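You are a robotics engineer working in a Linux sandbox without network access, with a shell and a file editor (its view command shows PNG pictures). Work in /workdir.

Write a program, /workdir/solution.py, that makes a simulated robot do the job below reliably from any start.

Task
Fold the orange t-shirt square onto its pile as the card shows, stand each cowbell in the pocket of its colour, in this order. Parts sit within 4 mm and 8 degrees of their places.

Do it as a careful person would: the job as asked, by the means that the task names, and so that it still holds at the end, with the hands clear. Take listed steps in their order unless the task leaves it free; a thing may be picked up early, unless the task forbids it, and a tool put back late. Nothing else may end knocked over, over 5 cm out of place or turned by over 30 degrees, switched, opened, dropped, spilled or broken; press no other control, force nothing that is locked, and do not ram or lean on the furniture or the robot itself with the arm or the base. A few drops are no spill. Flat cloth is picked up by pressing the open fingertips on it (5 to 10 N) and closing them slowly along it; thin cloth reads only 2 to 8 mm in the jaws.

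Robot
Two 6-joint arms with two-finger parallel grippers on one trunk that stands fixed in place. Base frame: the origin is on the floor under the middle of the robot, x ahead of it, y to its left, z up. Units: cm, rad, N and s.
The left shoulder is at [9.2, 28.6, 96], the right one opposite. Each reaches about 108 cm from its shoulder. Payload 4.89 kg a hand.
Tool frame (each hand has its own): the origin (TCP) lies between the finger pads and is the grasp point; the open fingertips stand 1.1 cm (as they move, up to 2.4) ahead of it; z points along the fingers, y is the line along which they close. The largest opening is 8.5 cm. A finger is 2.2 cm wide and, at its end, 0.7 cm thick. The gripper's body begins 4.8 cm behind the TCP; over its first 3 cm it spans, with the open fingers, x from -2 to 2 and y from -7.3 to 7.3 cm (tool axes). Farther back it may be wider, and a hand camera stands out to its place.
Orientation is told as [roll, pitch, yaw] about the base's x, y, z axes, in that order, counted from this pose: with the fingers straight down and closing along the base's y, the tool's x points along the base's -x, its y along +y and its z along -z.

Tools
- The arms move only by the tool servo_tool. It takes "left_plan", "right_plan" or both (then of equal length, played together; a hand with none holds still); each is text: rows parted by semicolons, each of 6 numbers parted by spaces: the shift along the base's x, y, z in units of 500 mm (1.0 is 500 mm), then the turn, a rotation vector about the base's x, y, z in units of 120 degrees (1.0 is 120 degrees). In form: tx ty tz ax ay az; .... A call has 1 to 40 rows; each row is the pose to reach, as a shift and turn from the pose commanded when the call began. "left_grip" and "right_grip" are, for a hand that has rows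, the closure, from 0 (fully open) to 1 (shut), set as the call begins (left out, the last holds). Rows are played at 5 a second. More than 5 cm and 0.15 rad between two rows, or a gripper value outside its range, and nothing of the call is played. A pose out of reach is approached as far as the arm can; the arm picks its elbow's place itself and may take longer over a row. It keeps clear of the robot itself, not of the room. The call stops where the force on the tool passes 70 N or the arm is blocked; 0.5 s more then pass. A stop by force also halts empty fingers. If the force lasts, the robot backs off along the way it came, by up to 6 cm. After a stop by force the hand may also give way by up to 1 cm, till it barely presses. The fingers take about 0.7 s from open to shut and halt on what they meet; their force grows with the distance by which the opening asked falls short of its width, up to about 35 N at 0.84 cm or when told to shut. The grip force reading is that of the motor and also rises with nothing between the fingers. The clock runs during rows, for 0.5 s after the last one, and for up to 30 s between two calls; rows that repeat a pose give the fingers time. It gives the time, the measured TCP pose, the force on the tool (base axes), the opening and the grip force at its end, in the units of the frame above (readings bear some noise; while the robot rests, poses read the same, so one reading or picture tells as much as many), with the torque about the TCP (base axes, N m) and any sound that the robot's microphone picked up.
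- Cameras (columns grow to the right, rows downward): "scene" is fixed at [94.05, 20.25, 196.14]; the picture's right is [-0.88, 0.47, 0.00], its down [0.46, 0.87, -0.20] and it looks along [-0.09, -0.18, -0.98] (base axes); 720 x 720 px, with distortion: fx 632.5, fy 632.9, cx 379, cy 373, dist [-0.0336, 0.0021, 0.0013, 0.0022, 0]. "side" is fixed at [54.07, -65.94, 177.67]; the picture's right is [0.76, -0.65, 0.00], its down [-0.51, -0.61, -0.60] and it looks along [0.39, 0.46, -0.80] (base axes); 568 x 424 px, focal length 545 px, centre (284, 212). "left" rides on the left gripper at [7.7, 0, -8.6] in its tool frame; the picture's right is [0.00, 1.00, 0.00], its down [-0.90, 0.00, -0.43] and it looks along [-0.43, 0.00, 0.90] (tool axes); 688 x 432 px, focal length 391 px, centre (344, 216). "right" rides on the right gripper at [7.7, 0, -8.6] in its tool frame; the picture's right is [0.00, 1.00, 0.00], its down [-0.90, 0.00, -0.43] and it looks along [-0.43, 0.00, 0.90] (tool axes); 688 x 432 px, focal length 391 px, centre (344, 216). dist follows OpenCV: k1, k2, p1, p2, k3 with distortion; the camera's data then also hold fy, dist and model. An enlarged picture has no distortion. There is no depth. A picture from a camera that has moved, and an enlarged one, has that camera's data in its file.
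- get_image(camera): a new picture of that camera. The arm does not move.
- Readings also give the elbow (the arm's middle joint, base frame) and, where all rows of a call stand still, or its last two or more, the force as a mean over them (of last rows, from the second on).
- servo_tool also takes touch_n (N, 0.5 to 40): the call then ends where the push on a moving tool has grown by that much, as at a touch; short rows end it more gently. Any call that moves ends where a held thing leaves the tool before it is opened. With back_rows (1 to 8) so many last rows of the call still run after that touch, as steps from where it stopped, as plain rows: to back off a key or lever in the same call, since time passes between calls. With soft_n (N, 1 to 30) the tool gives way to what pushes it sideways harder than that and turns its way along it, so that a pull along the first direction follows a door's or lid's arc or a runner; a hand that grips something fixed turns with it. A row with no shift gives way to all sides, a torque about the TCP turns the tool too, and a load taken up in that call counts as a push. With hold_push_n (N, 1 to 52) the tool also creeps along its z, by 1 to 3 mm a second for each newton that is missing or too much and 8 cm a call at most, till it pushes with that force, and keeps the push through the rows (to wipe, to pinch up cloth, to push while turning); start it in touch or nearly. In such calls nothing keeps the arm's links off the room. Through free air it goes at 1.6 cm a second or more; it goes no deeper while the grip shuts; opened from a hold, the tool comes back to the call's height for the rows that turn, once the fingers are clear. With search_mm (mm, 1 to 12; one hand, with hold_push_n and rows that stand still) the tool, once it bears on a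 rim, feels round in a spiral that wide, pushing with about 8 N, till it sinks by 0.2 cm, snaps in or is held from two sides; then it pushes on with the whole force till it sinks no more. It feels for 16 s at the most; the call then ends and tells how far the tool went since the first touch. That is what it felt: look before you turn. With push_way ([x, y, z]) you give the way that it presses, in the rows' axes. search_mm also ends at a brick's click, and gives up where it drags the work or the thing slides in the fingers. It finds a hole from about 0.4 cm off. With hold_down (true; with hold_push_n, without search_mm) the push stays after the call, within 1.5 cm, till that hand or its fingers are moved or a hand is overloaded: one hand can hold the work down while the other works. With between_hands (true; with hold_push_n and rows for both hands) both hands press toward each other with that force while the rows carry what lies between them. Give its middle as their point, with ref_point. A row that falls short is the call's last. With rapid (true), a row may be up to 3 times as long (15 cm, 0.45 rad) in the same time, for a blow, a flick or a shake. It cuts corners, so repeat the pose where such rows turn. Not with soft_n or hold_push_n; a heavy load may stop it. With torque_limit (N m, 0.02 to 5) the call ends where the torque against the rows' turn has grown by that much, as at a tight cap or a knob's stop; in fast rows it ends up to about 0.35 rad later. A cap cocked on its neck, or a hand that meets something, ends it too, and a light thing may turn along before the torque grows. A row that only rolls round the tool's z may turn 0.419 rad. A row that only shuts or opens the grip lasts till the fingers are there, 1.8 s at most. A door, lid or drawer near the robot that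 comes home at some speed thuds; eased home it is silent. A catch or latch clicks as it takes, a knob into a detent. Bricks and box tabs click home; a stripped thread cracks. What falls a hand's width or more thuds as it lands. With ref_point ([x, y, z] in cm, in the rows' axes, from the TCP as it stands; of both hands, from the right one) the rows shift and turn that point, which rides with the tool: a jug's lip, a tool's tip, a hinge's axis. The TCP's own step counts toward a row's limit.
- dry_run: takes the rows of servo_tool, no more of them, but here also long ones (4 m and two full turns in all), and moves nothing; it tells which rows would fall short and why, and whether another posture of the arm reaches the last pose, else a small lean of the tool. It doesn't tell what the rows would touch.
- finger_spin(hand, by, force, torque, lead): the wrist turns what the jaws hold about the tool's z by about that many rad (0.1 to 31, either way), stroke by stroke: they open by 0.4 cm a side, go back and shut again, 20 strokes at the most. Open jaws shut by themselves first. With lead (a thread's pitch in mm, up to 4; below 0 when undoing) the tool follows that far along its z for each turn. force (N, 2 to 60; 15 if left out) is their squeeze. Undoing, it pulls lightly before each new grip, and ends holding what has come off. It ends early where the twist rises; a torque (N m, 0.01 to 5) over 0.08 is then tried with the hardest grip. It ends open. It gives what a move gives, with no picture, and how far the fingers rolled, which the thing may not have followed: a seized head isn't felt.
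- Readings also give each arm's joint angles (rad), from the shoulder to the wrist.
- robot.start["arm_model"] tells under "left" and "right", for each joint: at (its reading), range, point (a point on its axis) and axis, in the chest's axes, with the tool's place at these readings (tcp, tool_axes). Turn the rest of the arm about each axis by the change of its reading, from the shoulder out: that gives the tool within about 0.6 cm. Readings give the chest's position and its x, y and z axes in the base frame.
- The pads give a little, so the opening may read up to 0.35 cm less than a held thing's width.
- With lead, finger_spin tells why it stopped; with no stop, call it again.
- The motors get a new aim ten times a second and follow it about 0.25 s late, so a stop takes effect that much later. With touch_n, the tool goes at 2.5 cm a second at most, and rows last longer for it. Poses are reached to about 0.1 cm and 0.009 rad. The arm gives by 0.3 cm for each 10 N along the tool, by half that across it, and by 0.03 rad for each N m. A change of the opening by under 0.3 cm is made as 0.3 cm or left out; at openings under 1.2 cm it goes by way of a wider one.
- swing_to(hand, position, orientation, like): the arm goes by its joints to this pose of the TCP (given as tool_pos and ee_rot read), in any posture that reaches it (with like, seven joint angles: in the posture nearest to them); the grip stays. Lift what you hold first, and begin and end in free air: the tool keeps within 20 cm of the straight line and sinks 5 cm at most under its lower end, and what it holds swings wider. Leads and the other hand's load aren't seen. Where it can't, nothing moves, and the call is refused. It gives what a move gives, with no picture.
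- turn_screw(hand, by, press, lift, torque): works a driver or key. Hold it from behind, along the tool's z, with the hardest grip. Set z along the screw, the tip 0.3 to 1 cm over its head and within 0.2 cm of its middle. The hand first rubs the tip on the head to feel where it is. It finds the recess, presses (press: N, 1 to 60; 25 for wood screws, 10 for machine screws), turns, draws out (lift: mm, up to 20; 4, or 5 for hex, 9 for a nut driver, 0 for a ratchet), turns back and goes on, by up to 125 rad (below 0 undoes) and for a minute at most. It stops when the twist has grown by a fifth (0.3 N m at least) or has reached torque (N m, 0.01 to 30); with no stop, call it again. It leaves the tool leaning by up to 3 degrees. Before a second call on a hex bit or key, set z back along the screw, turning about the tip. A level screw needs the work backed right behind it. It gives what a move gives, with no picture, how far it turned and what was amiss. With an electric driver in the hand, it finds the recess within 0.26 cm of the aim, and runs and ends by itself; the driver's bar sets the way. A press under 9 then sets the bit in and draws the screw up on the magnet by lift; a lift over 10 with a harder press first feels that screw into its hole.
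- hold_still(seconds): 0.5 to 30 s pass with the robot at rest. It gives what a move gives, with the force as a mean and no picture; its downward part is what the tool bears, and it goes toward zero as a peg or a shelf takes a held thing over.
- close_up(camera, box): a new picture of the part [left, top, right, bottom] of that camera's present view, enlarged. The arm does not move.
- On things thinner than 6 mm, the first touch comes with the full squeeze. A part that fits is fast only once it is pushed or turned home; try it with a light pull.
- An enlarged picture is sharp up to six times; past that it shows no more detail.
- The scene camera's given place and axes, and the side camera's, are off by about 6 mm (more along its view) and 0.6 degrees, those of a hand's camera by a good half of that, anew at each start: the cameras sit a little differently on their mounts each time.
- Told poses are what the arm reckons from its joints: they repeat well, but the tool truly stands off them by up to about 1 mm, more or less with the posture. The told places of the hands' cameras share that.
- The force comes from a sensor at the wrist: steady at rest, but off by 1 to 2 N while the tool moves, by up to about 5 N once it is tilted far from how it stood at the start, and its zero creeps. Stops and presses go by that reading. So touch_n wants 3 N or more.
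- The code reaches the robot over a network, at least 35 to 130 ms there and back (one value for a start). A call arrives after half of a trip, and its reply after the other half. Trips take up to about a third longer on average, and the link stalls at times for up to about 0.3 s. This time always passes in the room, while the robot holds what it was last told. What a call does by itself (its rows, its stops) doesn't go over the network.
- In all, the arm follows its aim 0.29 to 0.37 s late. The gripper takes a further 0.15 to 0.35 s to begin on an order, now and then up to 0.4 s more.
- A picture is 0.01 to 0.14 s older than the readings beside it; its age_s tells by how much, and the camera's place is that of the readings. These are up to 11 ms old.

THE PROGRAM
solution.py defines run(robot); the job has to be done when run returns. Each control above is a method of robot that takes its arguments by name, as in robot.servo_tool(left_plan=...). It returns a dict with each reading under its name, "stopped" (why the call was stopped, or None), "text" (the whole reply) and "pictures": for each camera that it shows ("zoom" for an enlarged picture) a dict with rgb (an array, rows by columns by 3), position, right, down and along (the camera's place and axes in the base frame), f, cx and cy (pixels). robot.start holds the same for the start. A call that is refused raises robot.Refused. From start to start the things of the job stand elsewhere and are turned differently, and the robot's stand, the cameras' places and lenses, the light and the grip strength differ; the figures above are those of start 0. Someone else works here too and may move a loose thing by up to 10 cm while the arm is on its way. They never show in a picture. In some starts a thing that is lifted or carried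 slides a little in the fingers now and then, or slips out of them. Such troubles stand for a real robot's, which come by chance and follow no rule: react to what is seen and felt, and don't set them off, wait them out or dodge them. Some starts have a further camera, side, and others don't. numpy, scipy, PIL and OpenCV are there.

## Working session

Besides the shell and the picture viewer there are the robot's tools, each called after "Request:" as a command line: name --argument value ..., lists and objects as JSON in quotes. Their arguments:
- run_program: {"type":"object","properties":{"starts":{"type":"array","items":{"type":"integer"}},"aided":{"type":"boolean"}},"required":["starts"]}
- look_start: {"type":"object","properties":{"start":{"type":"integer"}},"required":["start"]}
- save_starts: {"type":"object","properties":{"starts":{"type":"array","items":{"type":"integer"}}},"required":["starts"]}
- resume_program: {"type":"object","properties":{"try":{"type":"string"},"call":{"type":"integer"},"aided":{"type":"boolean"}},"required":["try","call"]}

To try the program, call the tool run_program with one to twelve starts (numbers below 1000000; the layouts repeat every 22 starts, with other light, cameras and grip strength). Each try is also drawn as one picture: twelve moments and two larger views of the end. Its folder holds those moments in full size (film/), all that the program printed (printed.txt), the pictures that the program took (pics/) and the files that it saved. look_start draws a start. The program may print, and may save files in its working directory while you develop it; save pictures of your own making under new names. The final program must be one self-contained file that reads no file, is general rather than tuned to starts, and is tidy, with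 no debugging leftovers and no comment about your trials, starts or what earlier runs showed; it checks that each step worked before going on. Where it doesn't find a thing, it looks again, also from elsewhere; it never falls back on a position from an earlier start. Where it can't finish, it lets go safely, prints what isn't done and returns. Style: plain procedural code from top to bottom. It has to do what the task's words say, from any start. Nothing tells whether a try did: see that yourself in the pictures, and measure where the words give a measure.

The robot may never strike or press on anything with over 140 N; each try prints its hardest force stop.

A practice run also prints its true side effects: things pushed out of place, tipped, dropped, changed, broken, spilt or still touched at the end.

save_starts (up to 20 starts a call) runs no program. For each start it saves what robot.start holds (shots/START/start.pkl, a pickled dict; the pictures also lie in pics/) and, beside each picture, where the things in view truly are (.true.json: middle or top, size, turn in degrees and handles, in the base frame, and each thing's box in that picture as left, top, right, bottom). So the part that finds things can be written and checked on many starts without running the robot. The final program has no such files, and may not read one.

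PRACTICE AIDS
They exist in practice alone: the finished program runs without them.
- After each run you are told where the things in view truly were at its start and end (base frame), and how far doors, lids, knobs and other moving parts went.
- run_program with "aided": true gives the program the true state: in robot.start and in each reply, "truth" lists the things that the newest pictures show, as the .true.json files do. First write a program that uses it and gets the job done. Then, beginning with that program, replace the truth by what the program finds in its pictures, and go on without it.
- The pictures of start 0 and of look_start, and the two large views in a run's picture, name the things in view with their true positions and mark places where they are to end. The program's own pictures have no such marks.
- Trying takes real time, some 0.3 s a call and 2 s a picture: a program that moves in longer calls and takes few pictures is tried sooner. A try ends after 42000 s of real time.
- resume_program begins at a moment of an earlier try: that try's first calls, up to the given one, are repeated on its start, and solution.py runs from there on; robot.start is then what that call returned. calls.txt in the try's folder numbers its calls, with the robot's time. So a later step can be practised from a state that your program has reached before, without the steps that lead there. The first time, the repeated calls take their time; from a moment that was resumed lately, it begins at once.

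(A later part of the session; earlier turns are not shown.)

View /workdir/tmp/m0.jpg

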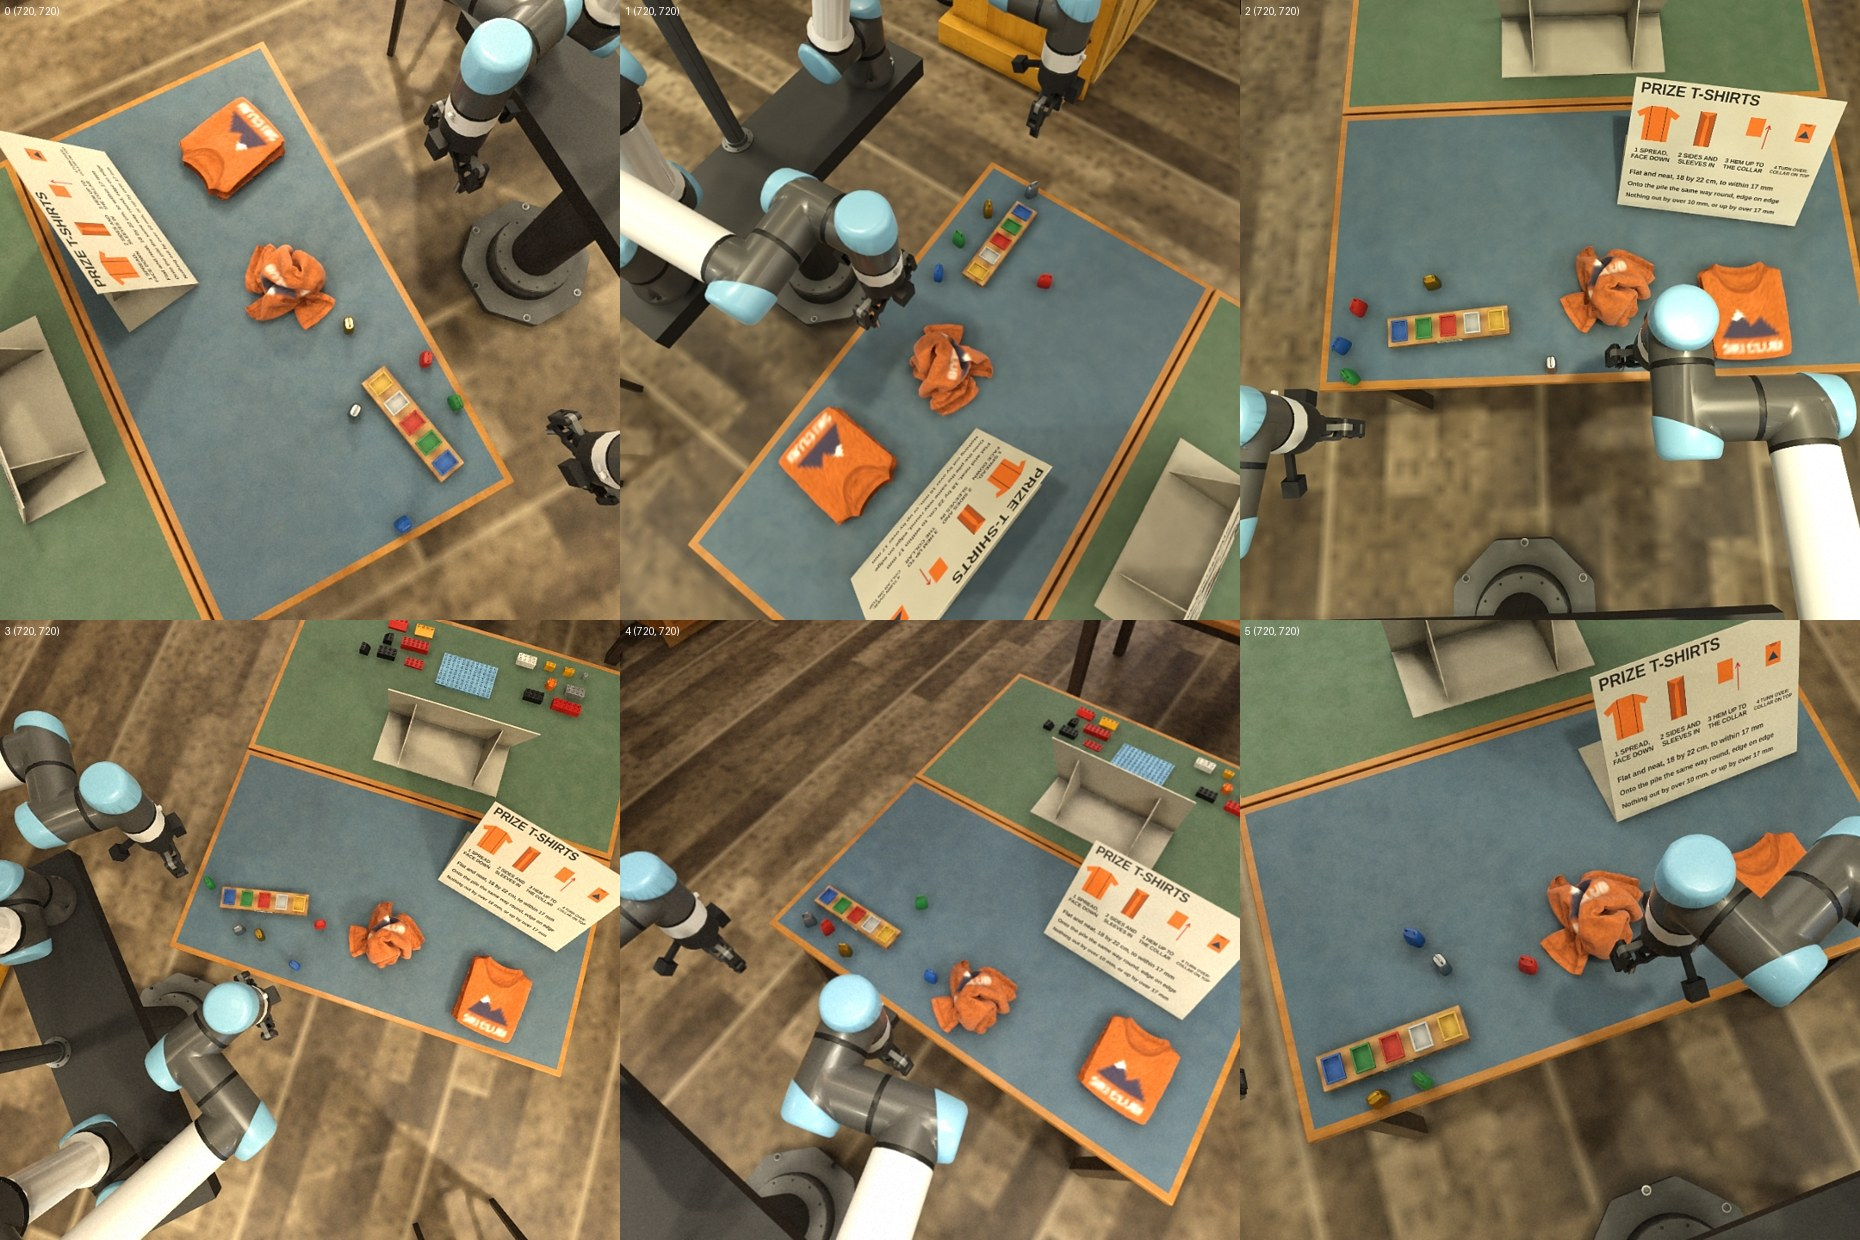

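View /workdir/tmp/m1.jpg

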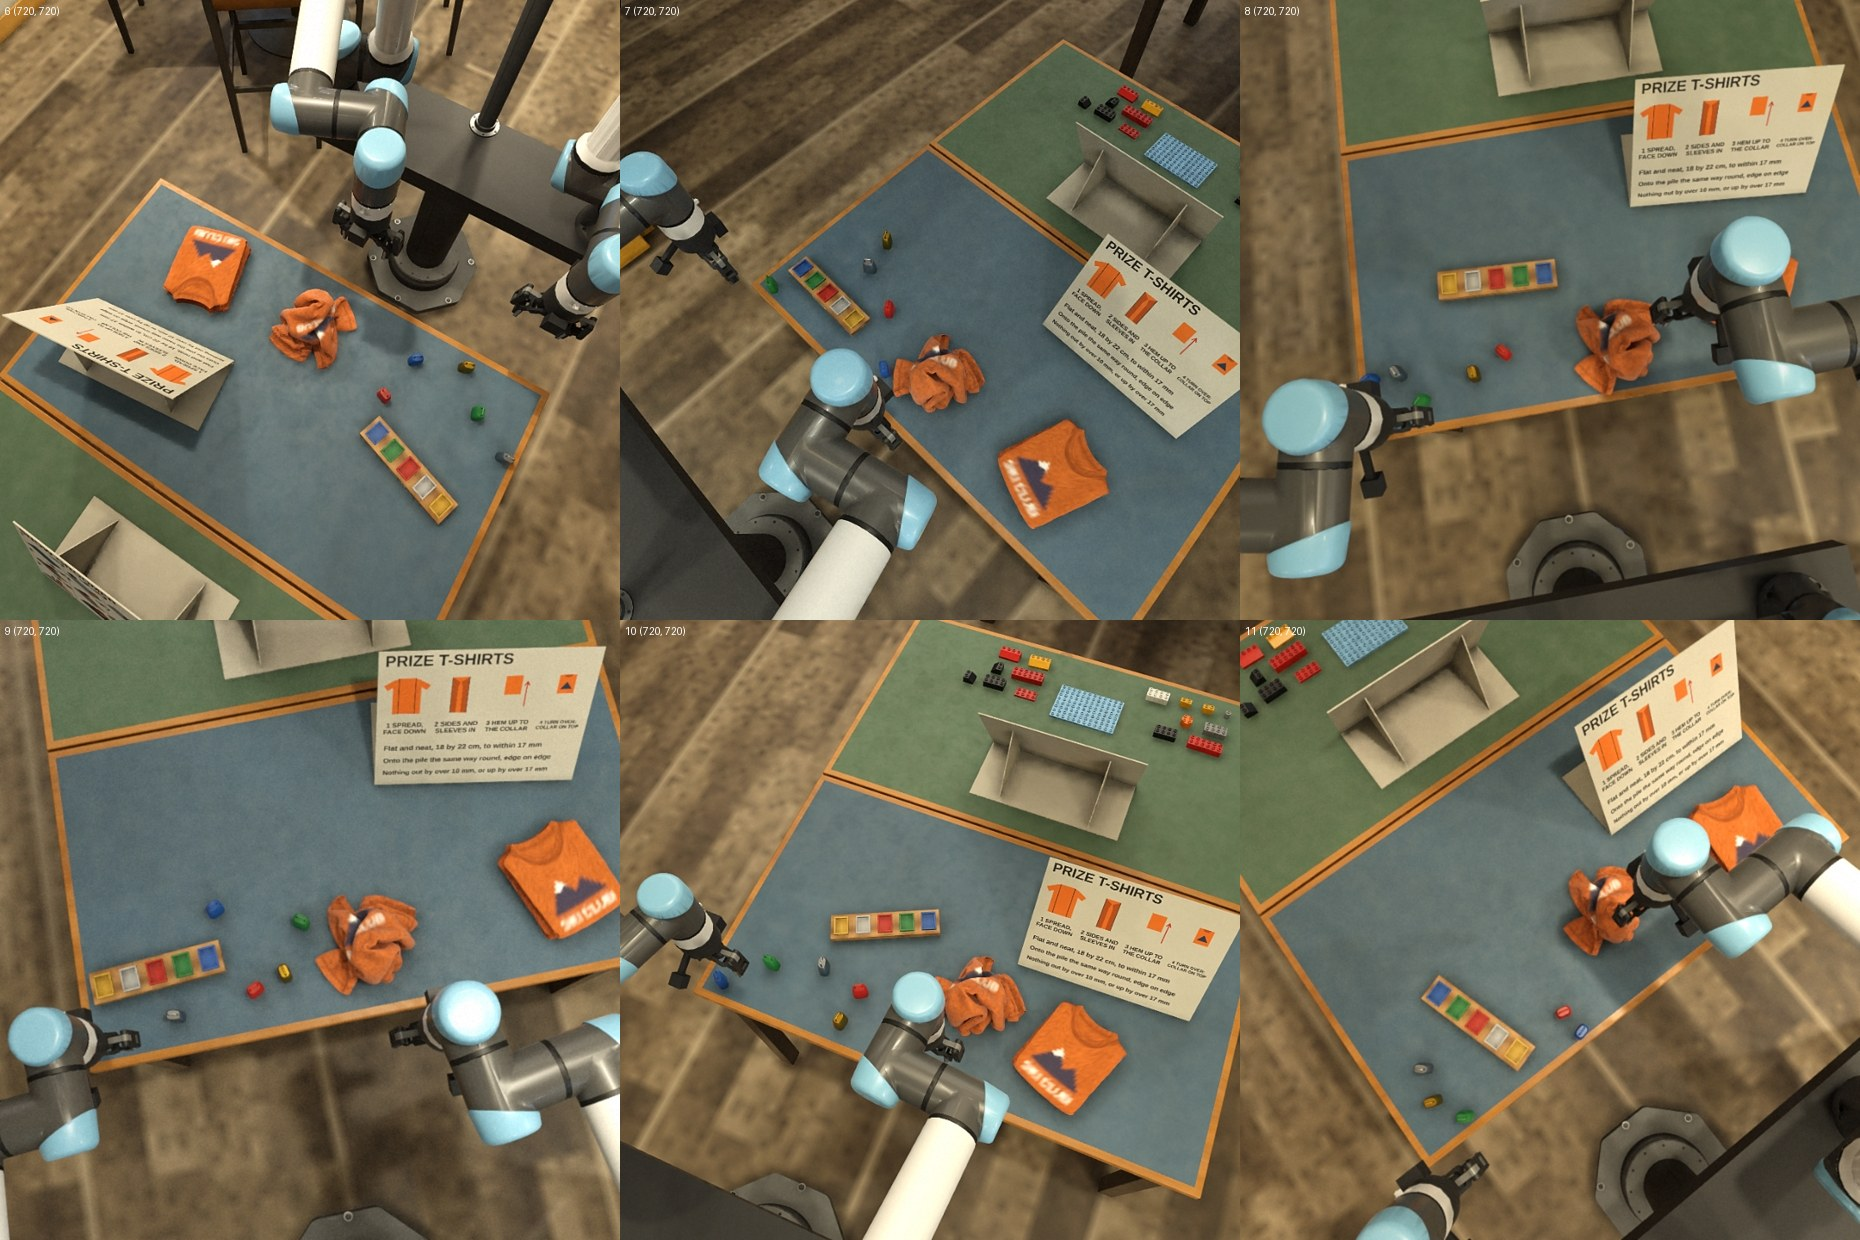

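View /workdir/tmp/m2.jpg

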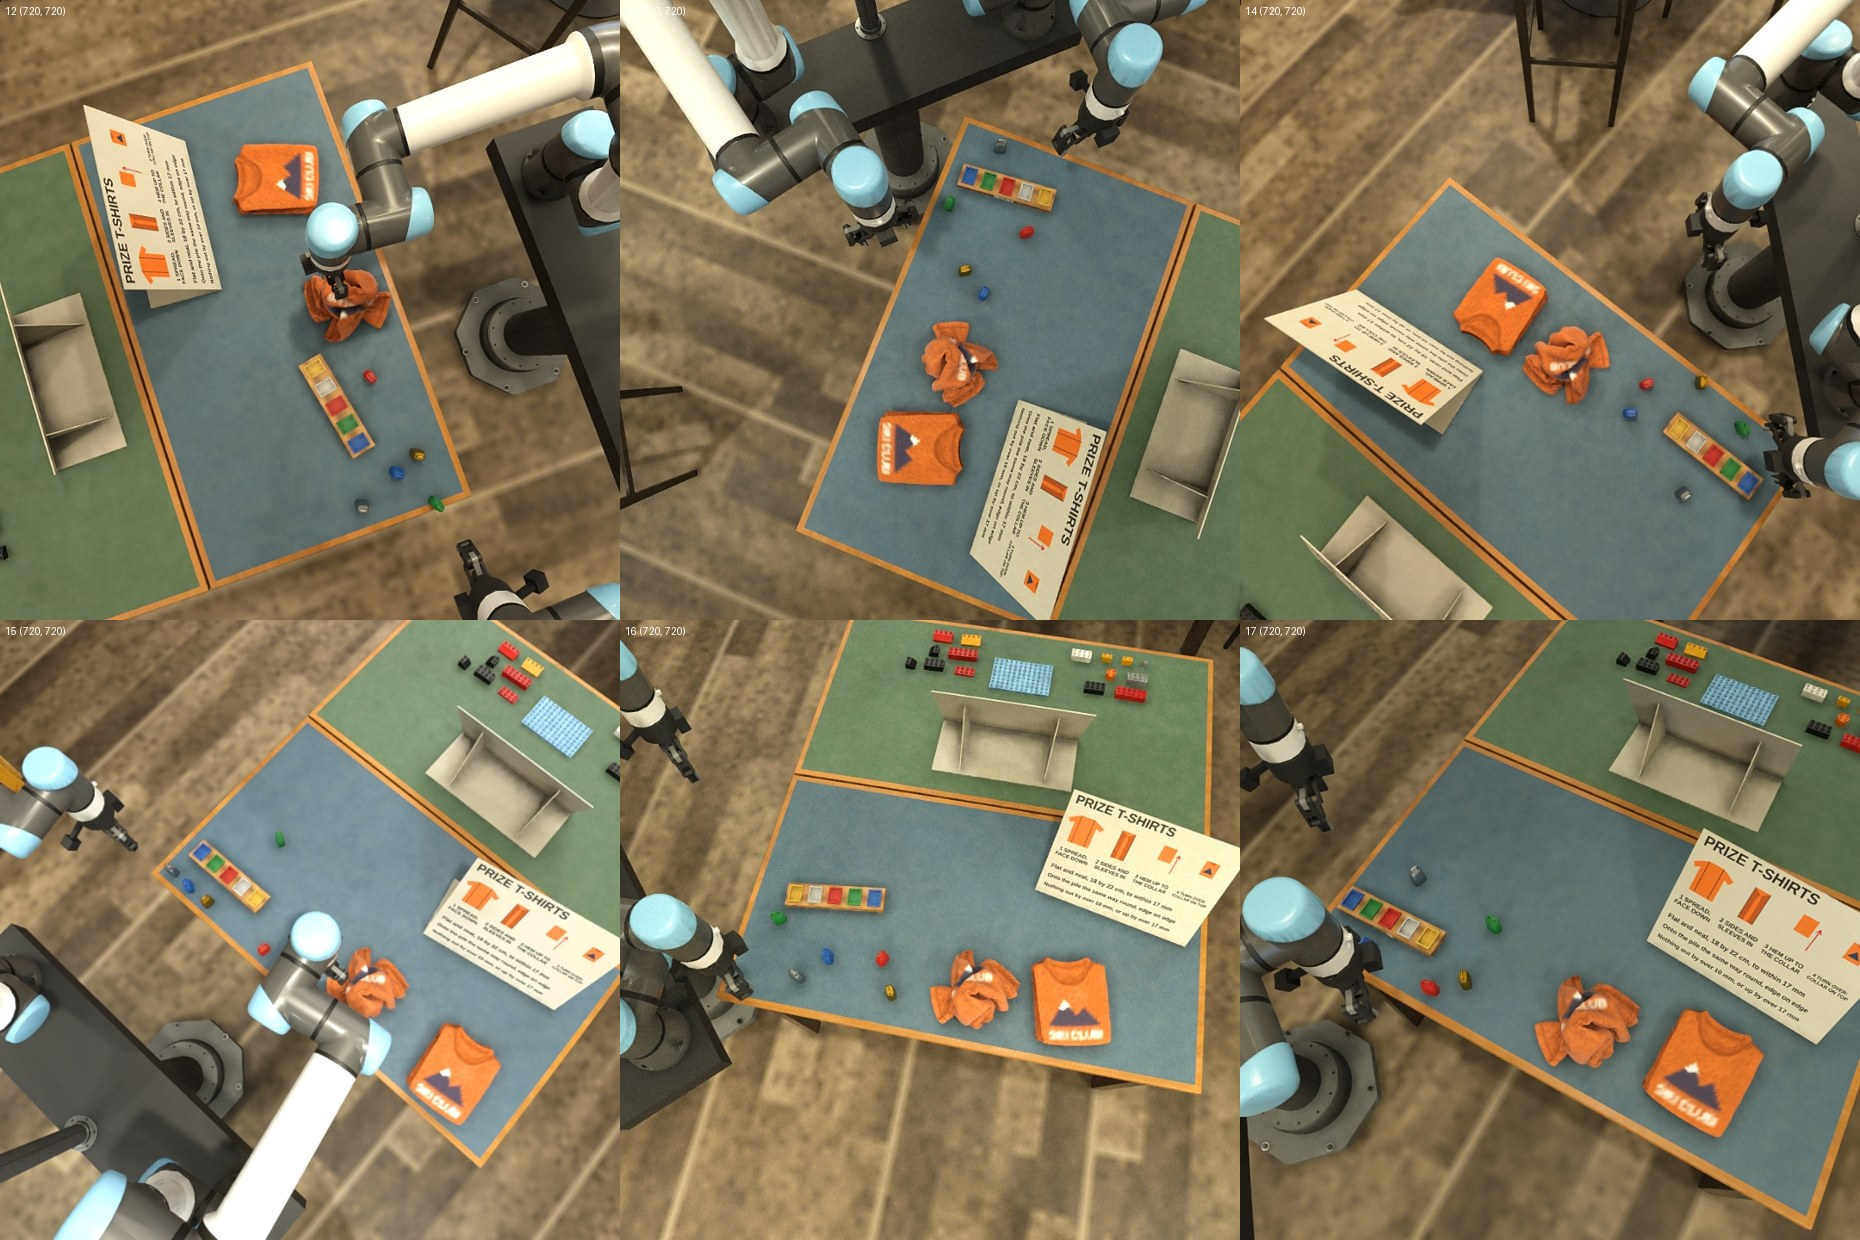

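View /workdir/tmp/m3.jpg

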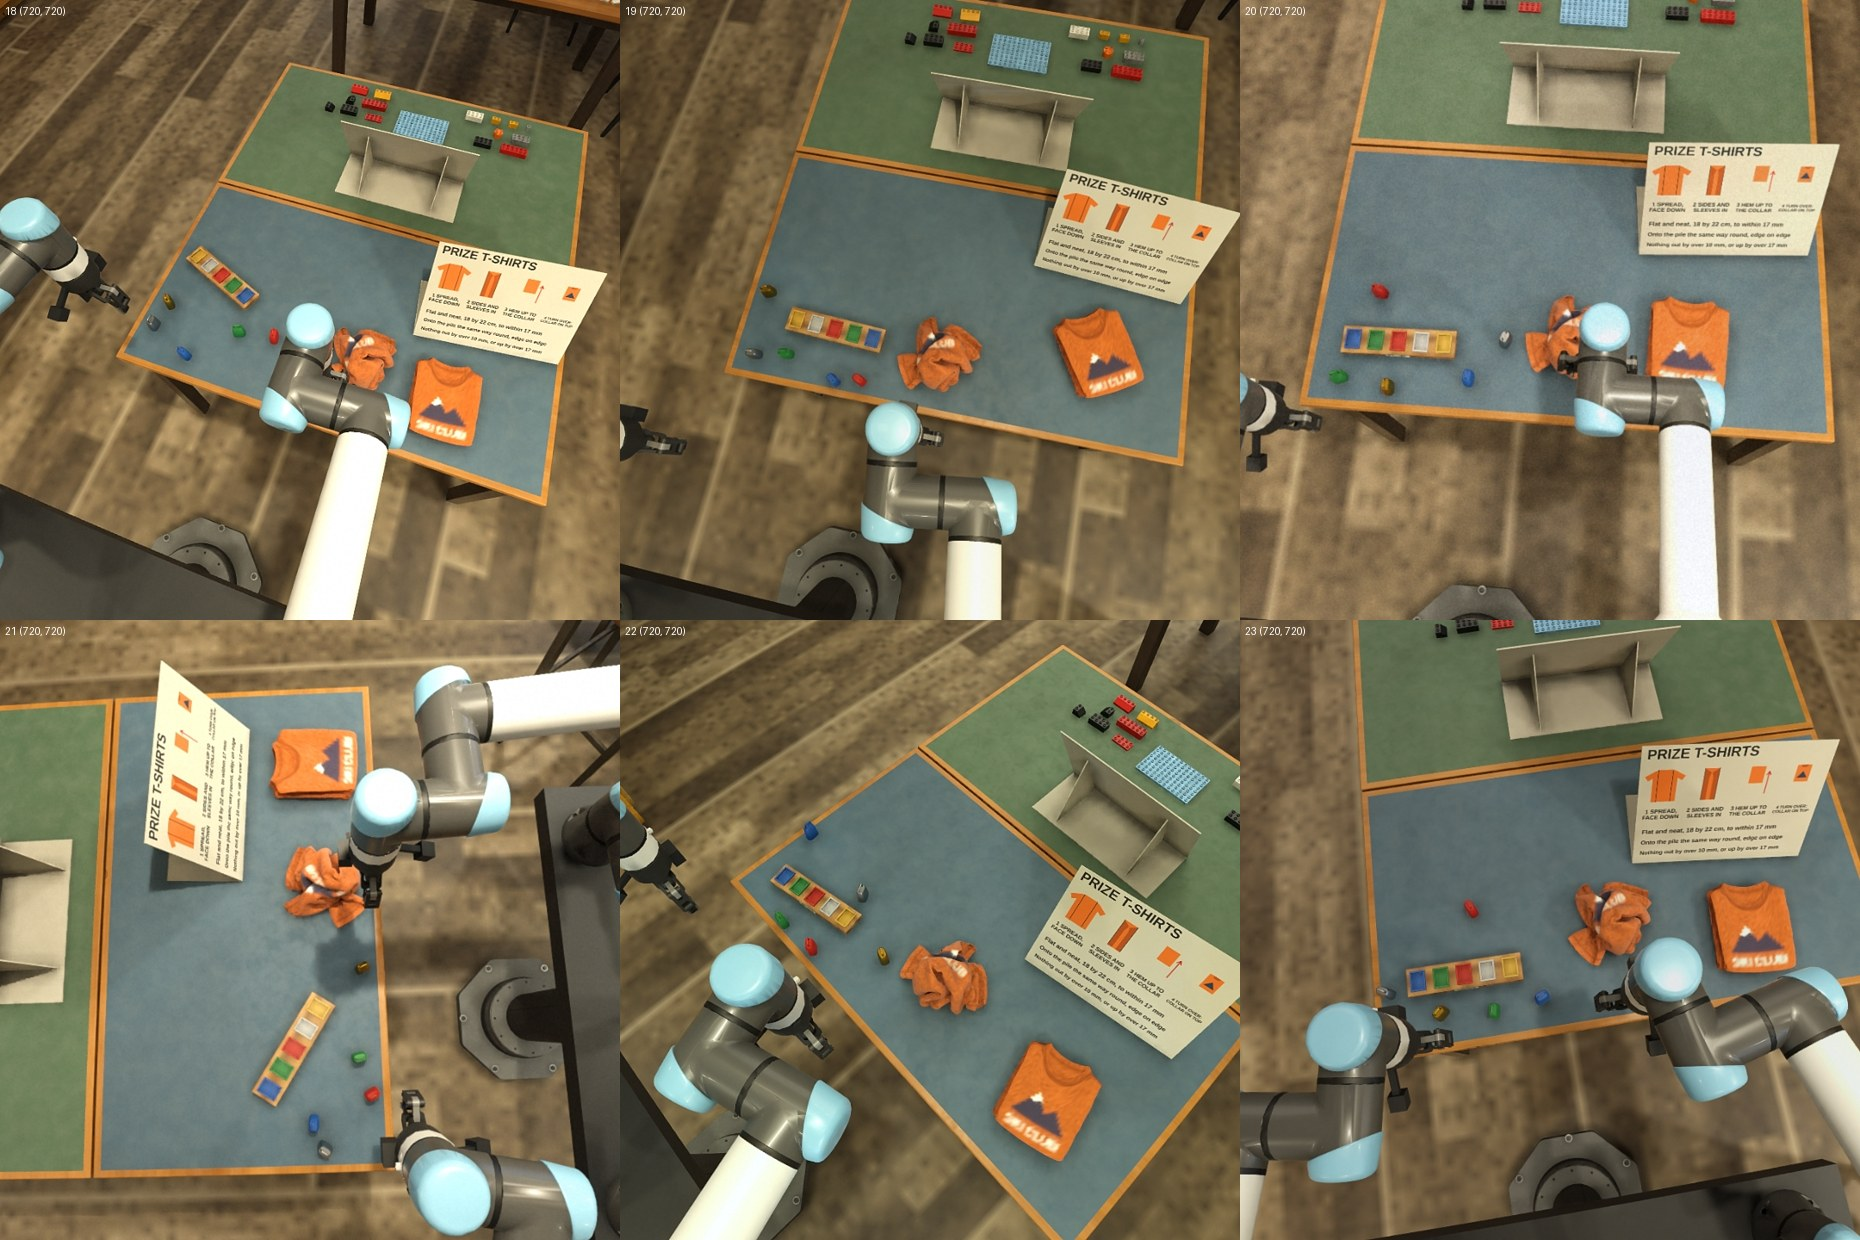

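```bash
cd /workdir; python3 -c "
import json,pickle,glob,numpy as np
for s in range(0,26):
    T={}
    for f in glob.glob(f'shots/{s}/pics/*.true.json'):
        for t in json.load(open(f))['things']: T[t['name']]=t
    d=pickle.load(open(f'shots/{s}/start.pkl','rb'))
    sh=T['orange t-shirt']
    print(s,list(d['pictures']), 'chest',d['chest position'], 'L',d['left_tool_pos'],d['left_ee_rot'],'R',d['right_tool_pos'], 'cam',d['pictures']['scene']['position'],d['pictures']['scene']['f'])
    print('   shirt',sh['centre'],sh['own_corners'],sh['neck'],sh['top_z'],sh['lies_open'])
    print('   ',[(n.split()[0],t['centre'][:2],t['yaw']) for n,t in T.items() if 'shirt' not in n])
print(T.keys())
" | cut -c1-260
```

```text
0 ['scene', 'right', 'left', 'side'] chest [-0.01, 0.01, 95.99] L [61.43, 41.52, 107.69] [0.0, 0.0, 0.0] R [55.27, -9.39, 111.6] cam [ 94.05  20.25 196.14] 632.5
   shirt [86.2, -13.4, 77.5] [[81.6, -12.6, 74.3], [85.3, -14.4, 74.1], [88.3, -21.7, 74.1], [87.4, -3.0, 74.1]] [91.7, -13.7, 74.7] 85.8 0.21
    [('prize', [76.4, 27.4], 11.0), ('gold', [78.5, 1.9], -111.0), ('silver', [86.3, 19.3], 32.0), ('red', [66.8, 16.7], 55.0), ('green', [65.8, 28.0], 83.0), ('blue', [88.4, 44.9], 5.0)]
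1 ['scene', 'right', 'left', 'side'] chest [-0.0, -0.01, 96.0] L [67.59, 31.46, 106.57] [0.0, -0.002, 0.0] R [65.91, -21.9, 106.51] cam [ 92.47 -42.69 186.67] 547.7
   shirt [76.8, -19.7, 77.5] [[72.2, -20.4, 74.3], [76.3, -20.9, 74.1], [81.6, -26.7, 74.1], [74.4, -9.5, 74.1]] [82.1, -18.0, 74.7] 85.8 0.2
    [('prize', [69.3, 16.9], 0.0), ('gold', [61.1, 23.3], -48.0), ('silver', [67.9, 35.4], -117.0), ('red', [84.9, 13.6], 25.0), ('green', [59.8, 11.1], 170.0), ('blue', [61.1, -0.1], -68.0)]
2 ['scene', 'right', 'left', 'side'] chest [0.01, -0.01, 96.01] L [51.19, 22.8, 104.7] [0.0, 0.0, -0.002] R [60.46, -29.28, 105.97] cam [ 44.91 -15.47 193.12] 639.8
   shirt [83.1, -26.6, 77.5] [[78.5, -27.0, 74.3], [82.6, -27.7, 74.1], [87.5, -33.9, 74.1], [81.4, -16.2, 74.1]] [88.5, -25.3, 74.6] 85.8 0.21
    [('prize', [75.7, 10.0], 4.0), ('gold', [86.0, 13.8], 104.0), ('silver', [66.2, -12.7], 1.0), ('red', [80.7, 30.4], -20.0), ('green', [65.1, 31.3], 41.0), ('blue', [72.1, 33.7], 149.0)]
3 ['scene', 'right', 'left', 'side'] chest [0.01, 0.0, 96.01] L [51.38, 22.28, 111.51] [0.0, 0.0, -0.002] R [53.74, -15.85, 107.85] cam [ 67.46 -21.58 195.33] 467.0
   shirt [91.6, -12.9, 77.5] [[88.0, -15.8, 74.3], [91.8, -14.2, 74.1], [99.2, -16.6, 74.1], [84.4, -5.3, 74.1]] [95.3, -8.9, 74.6] 85.8 0.21
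    [('prize', [63.4, 14.3], 58.0), ('gold', [57.7, 5.3], -94.0), ('silver', [52.7, 9.4], 0.0), ('red', [75.4, -0.1], -14.0), ('green', [50.5, 27.1], -87.0), ('blue', [63.0, -7.8], 117.0)]
4 ['scene', 'right', 'left', 'side'] chest [-0.01, -0.02, 96.0] L [50.99, 23.28, 106.86] [0.0, 0.0, 0.0] R [54.4, -13.57, 104.84] cam [ 46.47 -34.73 187.87] 526.1
   shirt [82.3, -18.1, 77.5] [[78.4, -20.5, 74.3], [82.4, -19.5, 74.1], [89.4, -22.9, 74.1], [76.4, -9.6, 74.1]] [86.6, -14.7, 74.7] 85.8 0.21
    [('prize', [83.5, 23.5], 0.0), ('gold', [73.2, 18.9], -58.0), ('silver', [74.5, 33.5], -32.0), ('red', [75.6, 27.6], 168.0), ('green', [97.4, 10.7], -42.0), ('blue', [80.5, -4.9], -82.0)]
5 ['scene', 'right', 'left', 'side'] chest [-0.0, 0.0, 96.0] L [55.47, 57.39, 111.53] [0.0, 0.002, 0.0] R [55.89, -4.22, 105.07] cam [ 33.19  18.31 194.61] 776.8
   shirt [74.5, -2.8, 77.5] [[69.9, -3.0, 74.3], [73.9, -4.0, 74.1], [78.4, -10.4, 74.1], [73.4, 7.6, 74.1]] [79.9, -1.9, 74.7] 85.8 0.21
    [('prize', [63.3, 40.1], 1.0), ('gold', [55.4, 44.8], 109.0), ('silver', [75.2, 27.4], 22.0), ('red', [69.7, 12.4], -128.0), ('green', [56.0, 36.6], 35.0), ('blue', [82.1, 30.9], -131.0)]
6 ['scene', 'right', 'left', 'side'] chest [0.0, 0.01, 96.0] L [51.84, 32.08, 102.91] [0.0, 0.0, 0.0] R [55.77, -5.65, 105.35] cam [ 98.5   11.36 192.07] 542.7
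   shirt [69.0, -11.6, 77.5] [[64.8, -13.5, 74.3], [68.9, -12.8, 74.1], [75.6, -17.0, 74.1], [63.9, -2.4, 74.1]] [73.6, -8.5, 74.7] 85.8 0.21
    [('prize', [87.3, 26.4], 162.0), ('gold', [58.2, 27.5], -72.0), ('silver', [73.4, 45.1], 92.0), ('red', [75.2, 13.2], -113.0), ('green', [67.2, 35.0], -163.0), ('blue', [63.1, 15.7], -52.0)]
7 ['scene', 'right', 'left', 'side'] chest [-0.0, -0.01, 96.0] L [53.87, 30.79, 104.07] [0.0, 0.0, 0.0] R [53.86, -15.55, 101.91] cam [ 49.94 -38.24 189.68] 552.2
   shirt [74.1, -12.5, 77.5] [[69.7, -13.7, 74.3], [73.8, -13.8, 74.1], [79.7, -19.0, 74.1], [70.7, -2.6, 74.1]] [79.2, -10.3, 74.6] 85.8 0.21
    [('prize', [70.2, 25.1], -1.0), ('gold', [92.6, 25.6], 35.0), ('silver', [83.5, 22.9], -51.0), ('red', [78.3, 9.7], 32.0), ('green', [61.3, 38.2], -125.0), ('blue', [66.1, -1.4], -119.0)]
8 ['scene', 'right', 'left', 'side'] chest [0.01, -0.01, 96.02] L [51.9, 21.16, 110.47] [0.0, 0.0, 0.0] R [60.88, -27.31, 111.19] cam [ 43.99  -5.27 193.92] 633.4
   shirt [64.6, -19.6, 77.5] [[60.1, -20.9, 74.3], [64.3, -20.9, 74.1], [70.2, -26.0, 74.1], [61.0, -9.8, 74.1]] [69.6, -17.4, 74.6] 85.8 0.21
    [('prize', [83.6, 5.0], 177.0), ('gold', [63.2, 13.1], 7.0), ('silver', [66.1, 29.5], -151.0), ('red', [66.7, 6.0], -137.0), ('green', [59.1, 25.0], 136.0), ('blue', [65.5, 35.7], 121.0)]
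9 ['scene', 'right', 'left', 'side'] chest [0.02, -0.01, 96.0] L [68.19, 33.34, 101.86] [0.0, -0.002, 0.0] R [59.69, -19.54, 110.48] cam [ 53.12  -1.99 229.08] 903.5
   shirt [82.2, -15.9, 77.5] [[77.6, -16.1, 74.3], [81.6, -17.1, 74.1], [86.2, -23.5, 74.1], [81.0, -5.6, 74.1]] [87.6, -14.9, 74.7] 85.8 0.2
    [('prize', [84.5, 27.4], -176.0), ('gold', [79.2, 2.2], 13.0), ('silver', [75.0, 25.0], -101.0), ('red', [77.1, 8.5], 116.0), ('green', [88.9, -3.0], -125.0), ('blue', [95.0, 13.7], -66.0)]
10 ['scene', 'right', 'left', 'side'] chest [-0.01, -0.0, 95.98] L [54.8, 11.89, 102.81] [0.0, 0.0, 0.0] R [54.31, -32.43, 103.24] cam [ 26.86 -48.69 221.4 ] 761.9
   shirt [75.8, -35.7, 77.5] [[71.4, -34.6, 74.3], [74.9, -36.7, 74.1], [77.6, -44.1, 74.1], [77.6, -25.4, 74.1]] [81.3, -36.2, 74.7] 85.8 0.21
    [('prize', [85.7, -7.5], -155.0), ('gold', [59.0, -8.0], 173.0), ('silver', [69.8, 1.5], 20.0), ('red', [67.3, -9.2], -58.0), ('green', [65.9, 13.8], -91.0), ('blue', [57.4, 23.1], -133.0)]
11 ['scene', 'right', 'left', 'side'] chest [0.01, -0.01, 96.02] L [49.68, 25.91, 110.21] [0.0, 0.0, 0.0] R [66.33, -27.03, 102.15] cam [ 55.06   0.24 194.9 ] 622.3
   shirt [74.0, -27.4, 77.5] [[69.6, -26.1, 74.3], [73.1, -28.3, 74.1], [75.4, -35.8, 74.1], [76.2, -17.2, 74.1]] [79.5, -28.1, 74.6] 85.8 0.2
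    [('prize', [71.0, 12.0], -73.0), ('gold', [63.2, 29.5], 68.0), ('silver', [70.1, 27.2], -133.0), ('red', [61.3, -4.4], 77.0), ('green', [56.5, 25.9], 53.0), ('blue', [55.5, -5.0], -75.0)]
12 ['scene', 'right', 'left', 'side'] chest [0.02, -0.01, 96.0] L [64.05, 29.57, 108.3] [-0.002, 0.0, 0.002] R [69.22, -33.11, 101.85] cam [ 75.94 -15.1  198.08] 557.4
   shirt [66.1, -28.8, 77.5] [[62.0, -30.9, 74.3], [66.0, -30.1, 74.1], [72.8, -34.1, 74.1], [60.8, -19.8, 74.1]] [70.6, -25.7, 74.6] 85.8 0.21
    [('prize', [77.4, -4.0], 11.0), ('gold', [62.3, 14.1], 153.0), ('silver', [79.6, 21.4], 158.0), ('red', [66.9, -8.0], -66.0), ('green', [62.0, 27.1], 126.0), ('blue', [68.6, 16.7], -30.0)]
13 ['scene', 'right', 'left', 'side'] chest [-0.01, 0.01, 96.0] L [55.73, 26.37, 106.88] [0.0, 0.0, 0.0] R [57.51, -18.94, 107.64] cam [ 86.73 -18.91 197.26] 528.2
   shirt [87.7, -16.1, 77.5] [[84.4, -19.3, 74.3], [88.0, -17.4, 74.1], [95.7, -19.2, 74.1], [80.0, -9.0, 74.1]] [91.2, -11.8, 74.7] 85.8 0.21
    [('prize', [48.7, 16.9], 140.0), ('gold', [65.8, -3.4], -101.0), ('silver', [37.3, 20.0], 57.0), ('red', [62.8, 16.5], -99.0), ('green', [46.7, 0.4], 129.0), ('blue', [73.6, -1.2], -50.0)]
14 ['scene', 'right', 'left', 'side'] chest [0.01, -0.0, 96.0] L [39.67, 51.07, 107.04] [0.0, 0.0, 0.0] R [46.73, 7.94, 107.2] cam [ 77.4   38.09 199.66] 554.1
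   shirt [77.0, 26.1, 77.5] [[75.5, 21.8, 74.3], [77.8, 25.2, 74.1], [85.4, 27.1, 74.1], [66.8, 28.7, 74.1]] [78.0, 31.6, 74.6] 85.8 0.2
    [('prize', [42.4, 54.4], 45.0), ('gold', [42.5, 35.9], 78.0), ('silver', [51.3, 62.9], 27.0), ('red', [56.7, 34.7], -162.0), ('green', [33.9, 48.6], -80.0), ('blue', [61.9, 41.6], -4.0)]
15 ['scene', 'right', 'left', 'side'] chest [0.0, 0.0, 96.01] L [54.66, 35.38, 103.38] [0.0, 0.0, -0.002] R [62.95, -19.17, 105.37] cam [ 53.93 -29.3  200.32] 522.8
   shirt [68.9, -31.5, 77.5] [[64.6, -33.2, 74.3], [68.8, -32.8, 74.1], [75.2, -37.3, 74.1], [64.4, -22.1, 74.1]] [73.7, -28.8, 74.6] 85.8 0.2
    [('prize', [67.3, 20.0], 0.0), ('gold', [57.5, 19.3], -3.0), ('silver', [57.4, 33.7], -80.0), ('red', [58.0, -2.4], -10.0), ('green', [85.3, 16.3], 55.0), ('blue', [57.2, 26.7], -126.0)]
16 ['scene', 'right', 'left', 'side'] chest [-0.01, 0.01, 95.98] L [47.3, -3.51, 111.55] [0.002, 0.0, 0.0] R [35.13, -49.9, 106.39] cam [ 55.3 -95.1 201.1] 587.4
   shirt [76.6, -74.6, 77.5] [[73.4, -77.8, 74.3], [77.0, -75.8, 74.1], [84.7, -77.4, 74.1], [68.8, -67.7, 74.1]] [80.0, -70.1, 74.6] 85.8 0.21
    [('prize', [60.2, -31.5], -128.0), ('gold', [58.7, -62.6], 71.0), ('silver', [40.9, -45.3], 114.0), ('red', [61.7, -53.8], -160.0), ('green', [44.5, -28.5], 168.0), ('blue', [50.2, -45.2], -121.0)]
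17 ['scene', 'right', 'left', 'side'] chest [-0.01, -0.01, 96.0] L [52.51, 19.53, 110.96] [0.0, 0.0, 0.0] R [54.09, -14.63, 105.85] cam [ 79.31 -51.57 189.18] 628.4
   shirt [90.0, -23.0, 77.5] [[88.4, -27.4, 74.3], [90.9, -24.0, 74.1], [98.5, -22.3, 74.1], [80.0, -20.1, 74.1]] [91.2, -17.6, 74.7] 85.8 0.2
    [('prize', [52.9, 13.9], 46.0), ('gold', [66.7, -5.9], -97.0), ('silver', [61.0, 23.2], -155.0), ('red', [58.8, -5.5], 153.0), ('green', [75.8, 5.5], -53.0), ('blue', [47.0, 8.2], 43.0)]
18 ['scene', 'right', 'left', 'side'] chest [-0.0, 0.01, 96.02] L [60.65, 20.33, 110.47] [0.0, 0.0, 0.0] R [61.5, -26.74, 102.25] cam [ 35.14 -37.98 192.85] 510.0
   shirt [79.4, -34.3, 77.5] [[75.3, -36.5, 74.3], [79.4, -35.7, 74.1], [86.3, -39.4, 74.1], [73.9, -25.5, 74.1]] [83.9, -31.1, 74.7] 85.8 0.2
    [('prize', [91.6, 15.1], 157.0), ('gold', [78.0, 26.4], 43.0), ('silver', [70.0, 27.3], -1.0), ('red', [77.8, -8.1], -170.0), ('green', [76.0, 2.3], -67.0), ('blue', [64.5, 14.4], 78.0)]
19 ['scene', 'right', 'left', 'side'] chest [-0.0, -0.0, 96.0] L [50.84, 23.58, 111.44] [0.0, 0.0, 0.0] R [61.42, -21.02, 103.41] cam [ 60.38 -29.7  200.43] 554.0
   shirt [82.9, -23.1, 77.5] [[78.3, -23.5, 74.3], [82.4, -24.3, 74.1], [87.2, -30.5, 74.1], [81.3, -12.8, 74.1]] [88.3, -21.9, 74.6] 85.8 0.21
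    [('prize', [84.9, 6.6], 177.0), ('gold', [91.7, 27.7], 117.0), ('silver', [74.0, 26.4], 100.0), ('red', [72.8, -3.2], -115.0), ('green', [75.7, 17.9], 102.0), ('blue', [71.4, 3.6], 55.0)]
20 ['scene', 'right', 'left', 'side'] chest [0.0, -0.0, 96.0] L [53.05, 26.87, 105.84] [0.0, 0.0, 0.0] R [67.54, -28.73, 103.16] cam [ 35.37 -25.23 227.78] 788.2
   shirt [82.1, -24.0, 77.5] [[77.5, -23.3, 74.3], [81.3, -25.0, 74.1], [84.5, -32.2, 74.1], [83.0, -13.6, 74.1]] [87.6, -24.1, 74.6] 85.8 0.21
    [('prize', [78.8, 17.3], 1.0), ('gold', [67.8, 18.3], -176.0), ('silver', [81.0, -7.8], 159.0), ('red', [91.0, 23.7], 80.0), ('green', [69.4, 30.1], -70.0), ('blue', [71.2, -0.1], -5.0)]
21 ['scene', 'right', 'left', 'side'] chest [0.0, -0.02, 96.0] L [59.05, 18.34, 111.59] [0.0, -0.002, 0.0] R [63.39, -25.31, 110.25] cam [ 70.7    1.17 192.93] 574.5
   shirt [71.3, -34.1, 77.5] [[66.8, -34.9, 74.3], [70.9, -35.3, 74.1], [76.3, -41.0, 74.1], [68.7, -24.0, 74.1]] [76.5, -32.3, 74.7] 85.8 0.21
    [('prize', [79.8, 5.7], -33.0), ('gold', [62.9, -12.7], -156.0), ('silver', [73.4, 28.3], 145.0), ('red', [62.1, 16.6], 28.0), ('green', [64.7, 8.2], -169.0), ('blue', [75.7, 22.7], 89.0)]
22 ['scene', 'right', 'left', 'side'] chest [-0.01, -0.02, 95.99] L [52.7, 29.61, 105.54] [0.0, 0.001, 0.002] R [54.95, -11.02, 109.53] cam [ 58.49 -40.39 192.09] 569.9
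   shirt [86.2, -13.4, 77.5] [[81.6, -12.5, 74.3], [85.3, -14.4, 74.1], [88.3, -21.7, 74.1], [87.4, -3.0, 74.1]] [91.7, -13.6, 74.7] 85.8 0.21
    [('prize', [76.4, 27.4], 11.0), ('gold', [78.5, 2.0], -111.0), ('silver', [86.3, 19.4], 32.0), ('red', [66.8, 16.7], 55.0), ('green', [65.8, 28.1], 83.0), ('blue', [88.4, 45.0], 5.0)]
23 ['scene', 'right', 'left', 'side'] chest [-0.0, -0.02, 96.01] L [51.76, 21.56, 105.97] [0.0, 0.0, 0.0] R [53.56, -16.52, 104.83] cam [ 43.53  -2.19 191.79] 585.6
   shirt [76.8, -19.7, 77.5] [[72.2, -20.4, 74.3], [76.3, -20.9, 74.1], [81.6, -26.7, 74.1], [74.4, -9.5, 74.1]] [82.1, -18.0, 74.7] 85.8 0.2
    [('prize', [69.3, 16.9], 0.0), ('gold', [61.1, 23.3], -48.0), ('silver', [67.9, 35.4], -117.0), ('red', [84.9, 13.6], 25.0), ('green', [59.8, 11.1], 170.0), ('blue', [61.1, -0.1], -68.0)]
24 ['scene', 'right', 'left', 'side'] chest [0.02, 0.01, 96.0] L [67.28, 31.89, 102.64] [0.0, 0.0, 0.0] R [61.73, -26.07, 102.04] cam [ 53.55 -25.88 194.47] 594.5
   shirt [83.1, -26.6, 77.5] [[78.5, -27.0, 74.3], [82.6, -27.7, 74.1], [87.5, -33.9, 74.1], [81.4, -16.2, 74.1]] [88.5, -25.3, 74.6] 85.8 0.21
    [('prize', [75.7, 10.0], 4.0), ('gold', [86.0, 13.8], 104.0), ('silver', [66.2, -12.7], 1.0), ('red', [80.7, 30.4], -20.0), ('green', [65.1, 31.3], 41.0), ('blue', [72.1, 33.7], 149.0)]
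25 ['scene', 'right', 'left', 'side'] chest [-0.01, -0.01, 96.0] L [54.61, 27.37, 103.06] [0.0, 0.002, 0.0] R [60.94, -20.29, 103.26] cam [ 91.18 -12.73 196.08] 472.9
   shirt [91.6, -12.9, 77.5] [[88.0, -15.8, 74.3], [91.8, -14.2, 74.1], [99.2, -16.6, 74.1], [84.4, -5.3, 74.1]] [95.3, -8.9, 74.6] 85.8 0.21
    [('prize', [63.4, 14.3], 58.0), ('gold', [57.7, 5.3], -94.0), ('silver', [52.7, 9.4], 0.0), ('red', [75.4, -0.1], -14.0), ('green', [50.5, 27.1], -87.0), ('blue', [63.0, -7.8], 117.0)]
dict_keys(['orange t-shirt', 'prize board', 'gold cowbell', 'silver cowbell', 'red cowbell', 'green cowbell', 'blue cowbell'])
```

```bash
cd /workdir; cat > dev_util.py <<'EOF'
import json,pickle,glob,numpy as np,cv2
def load(s):
    d=pickle.load(open(f'/workdir/shots/{s}/start.pkl','rb'))
    T={}
    for f in glob.glob(f'/workdir/shots/{s}/pics/*.true.json'):
        for t in json.load(open(f))['things']: T[t['name']]=t
    return d,T
def project(cam,P):
    P=np.asarray(P,float); q=P-np.asarray(cam['position'])
    z=q@np.asarray(cam['along']); z=np.where(z>1e-3,z,np.nan)
    x=q@np.asarray(cam['right'])/z; y=q@np.asarray(cam['down'])/z
    if cam.get('dist') is not None:
        k1,k2,p1,p2,k3=cam['dist']; r2=x*x+y*y; g=1+k1*r2+k2*r2*r2+k3*r2**3
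        x,y=x*g+2*p1*x*y+p2*(r2+2*x*x),y*g+p1*(r2+2*y*y)+2*p2*x*y
    return np.stack([cam['f']*x+cam['cx'],cam.get('fy',cam['f'])*y+cam['cy']],-1)
def ortho(cam,z=74,x0=20,x1=150,y0=-120,y1=90,res=3):
    xs=x1-(np.arange(int((x1-x0)*res))+.5)/res; ys=y1-(np.arange(int((y1-y0)*res))+.5)/res
    X,Y=np.meshgrid(xs,ys,indexing='ij')
    uv=np.nan_to_num(project(cam,np.stack([X,Y,np.full_like(X,z)],-1)),nan=-10).astype(np.float32)-0.5
    return cv2.remap(cam['rgb'],uv[...,0],uv[...,1],cv2.INTER_LINEAR)
def loadpic(p):
    c=json.load(open(p.replace('.png','.json'))); c['rgb']=cv2.imread(p)[...,::-1].copy(); return c
def save(p,im): cv2.imwrite(p,np.ascontiguousarray(im[...,::-1]))
def tile(ims,n):
    h=max(i.shape[0] for i in ims); w=max(i.shape[1] for i in ims)
    W=np.zeros((h*((len(ims)+n-1)//n),w*n,3),np.uint8)
    for k,i in enumerate(ims): W[(k//n)*h:(k//n)*h+i.shape[0],(k%n)*w:(k%n)*w+i.shape[1]]=i
    return W
EOF
python3 -c "
from dev_util import *
ims=[]
for s in range(22):
    best=None
    d,T=load(s)
    o=ortho(d['pictures']['scene'],res=2.2)
    for y in (42,-42):
        cv2.circle(o,(int((90-y)*2.2),int((150-6)*2.2)),int(90*2.2),(255,255,255),1)
    cv2.putText(o,str(s),(5,20),0,0.7,(255,255,0),2)
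    ims.append(o)
save('tmp/o.jpg',tile(ims,4))
"
```

```text
(no output)
```

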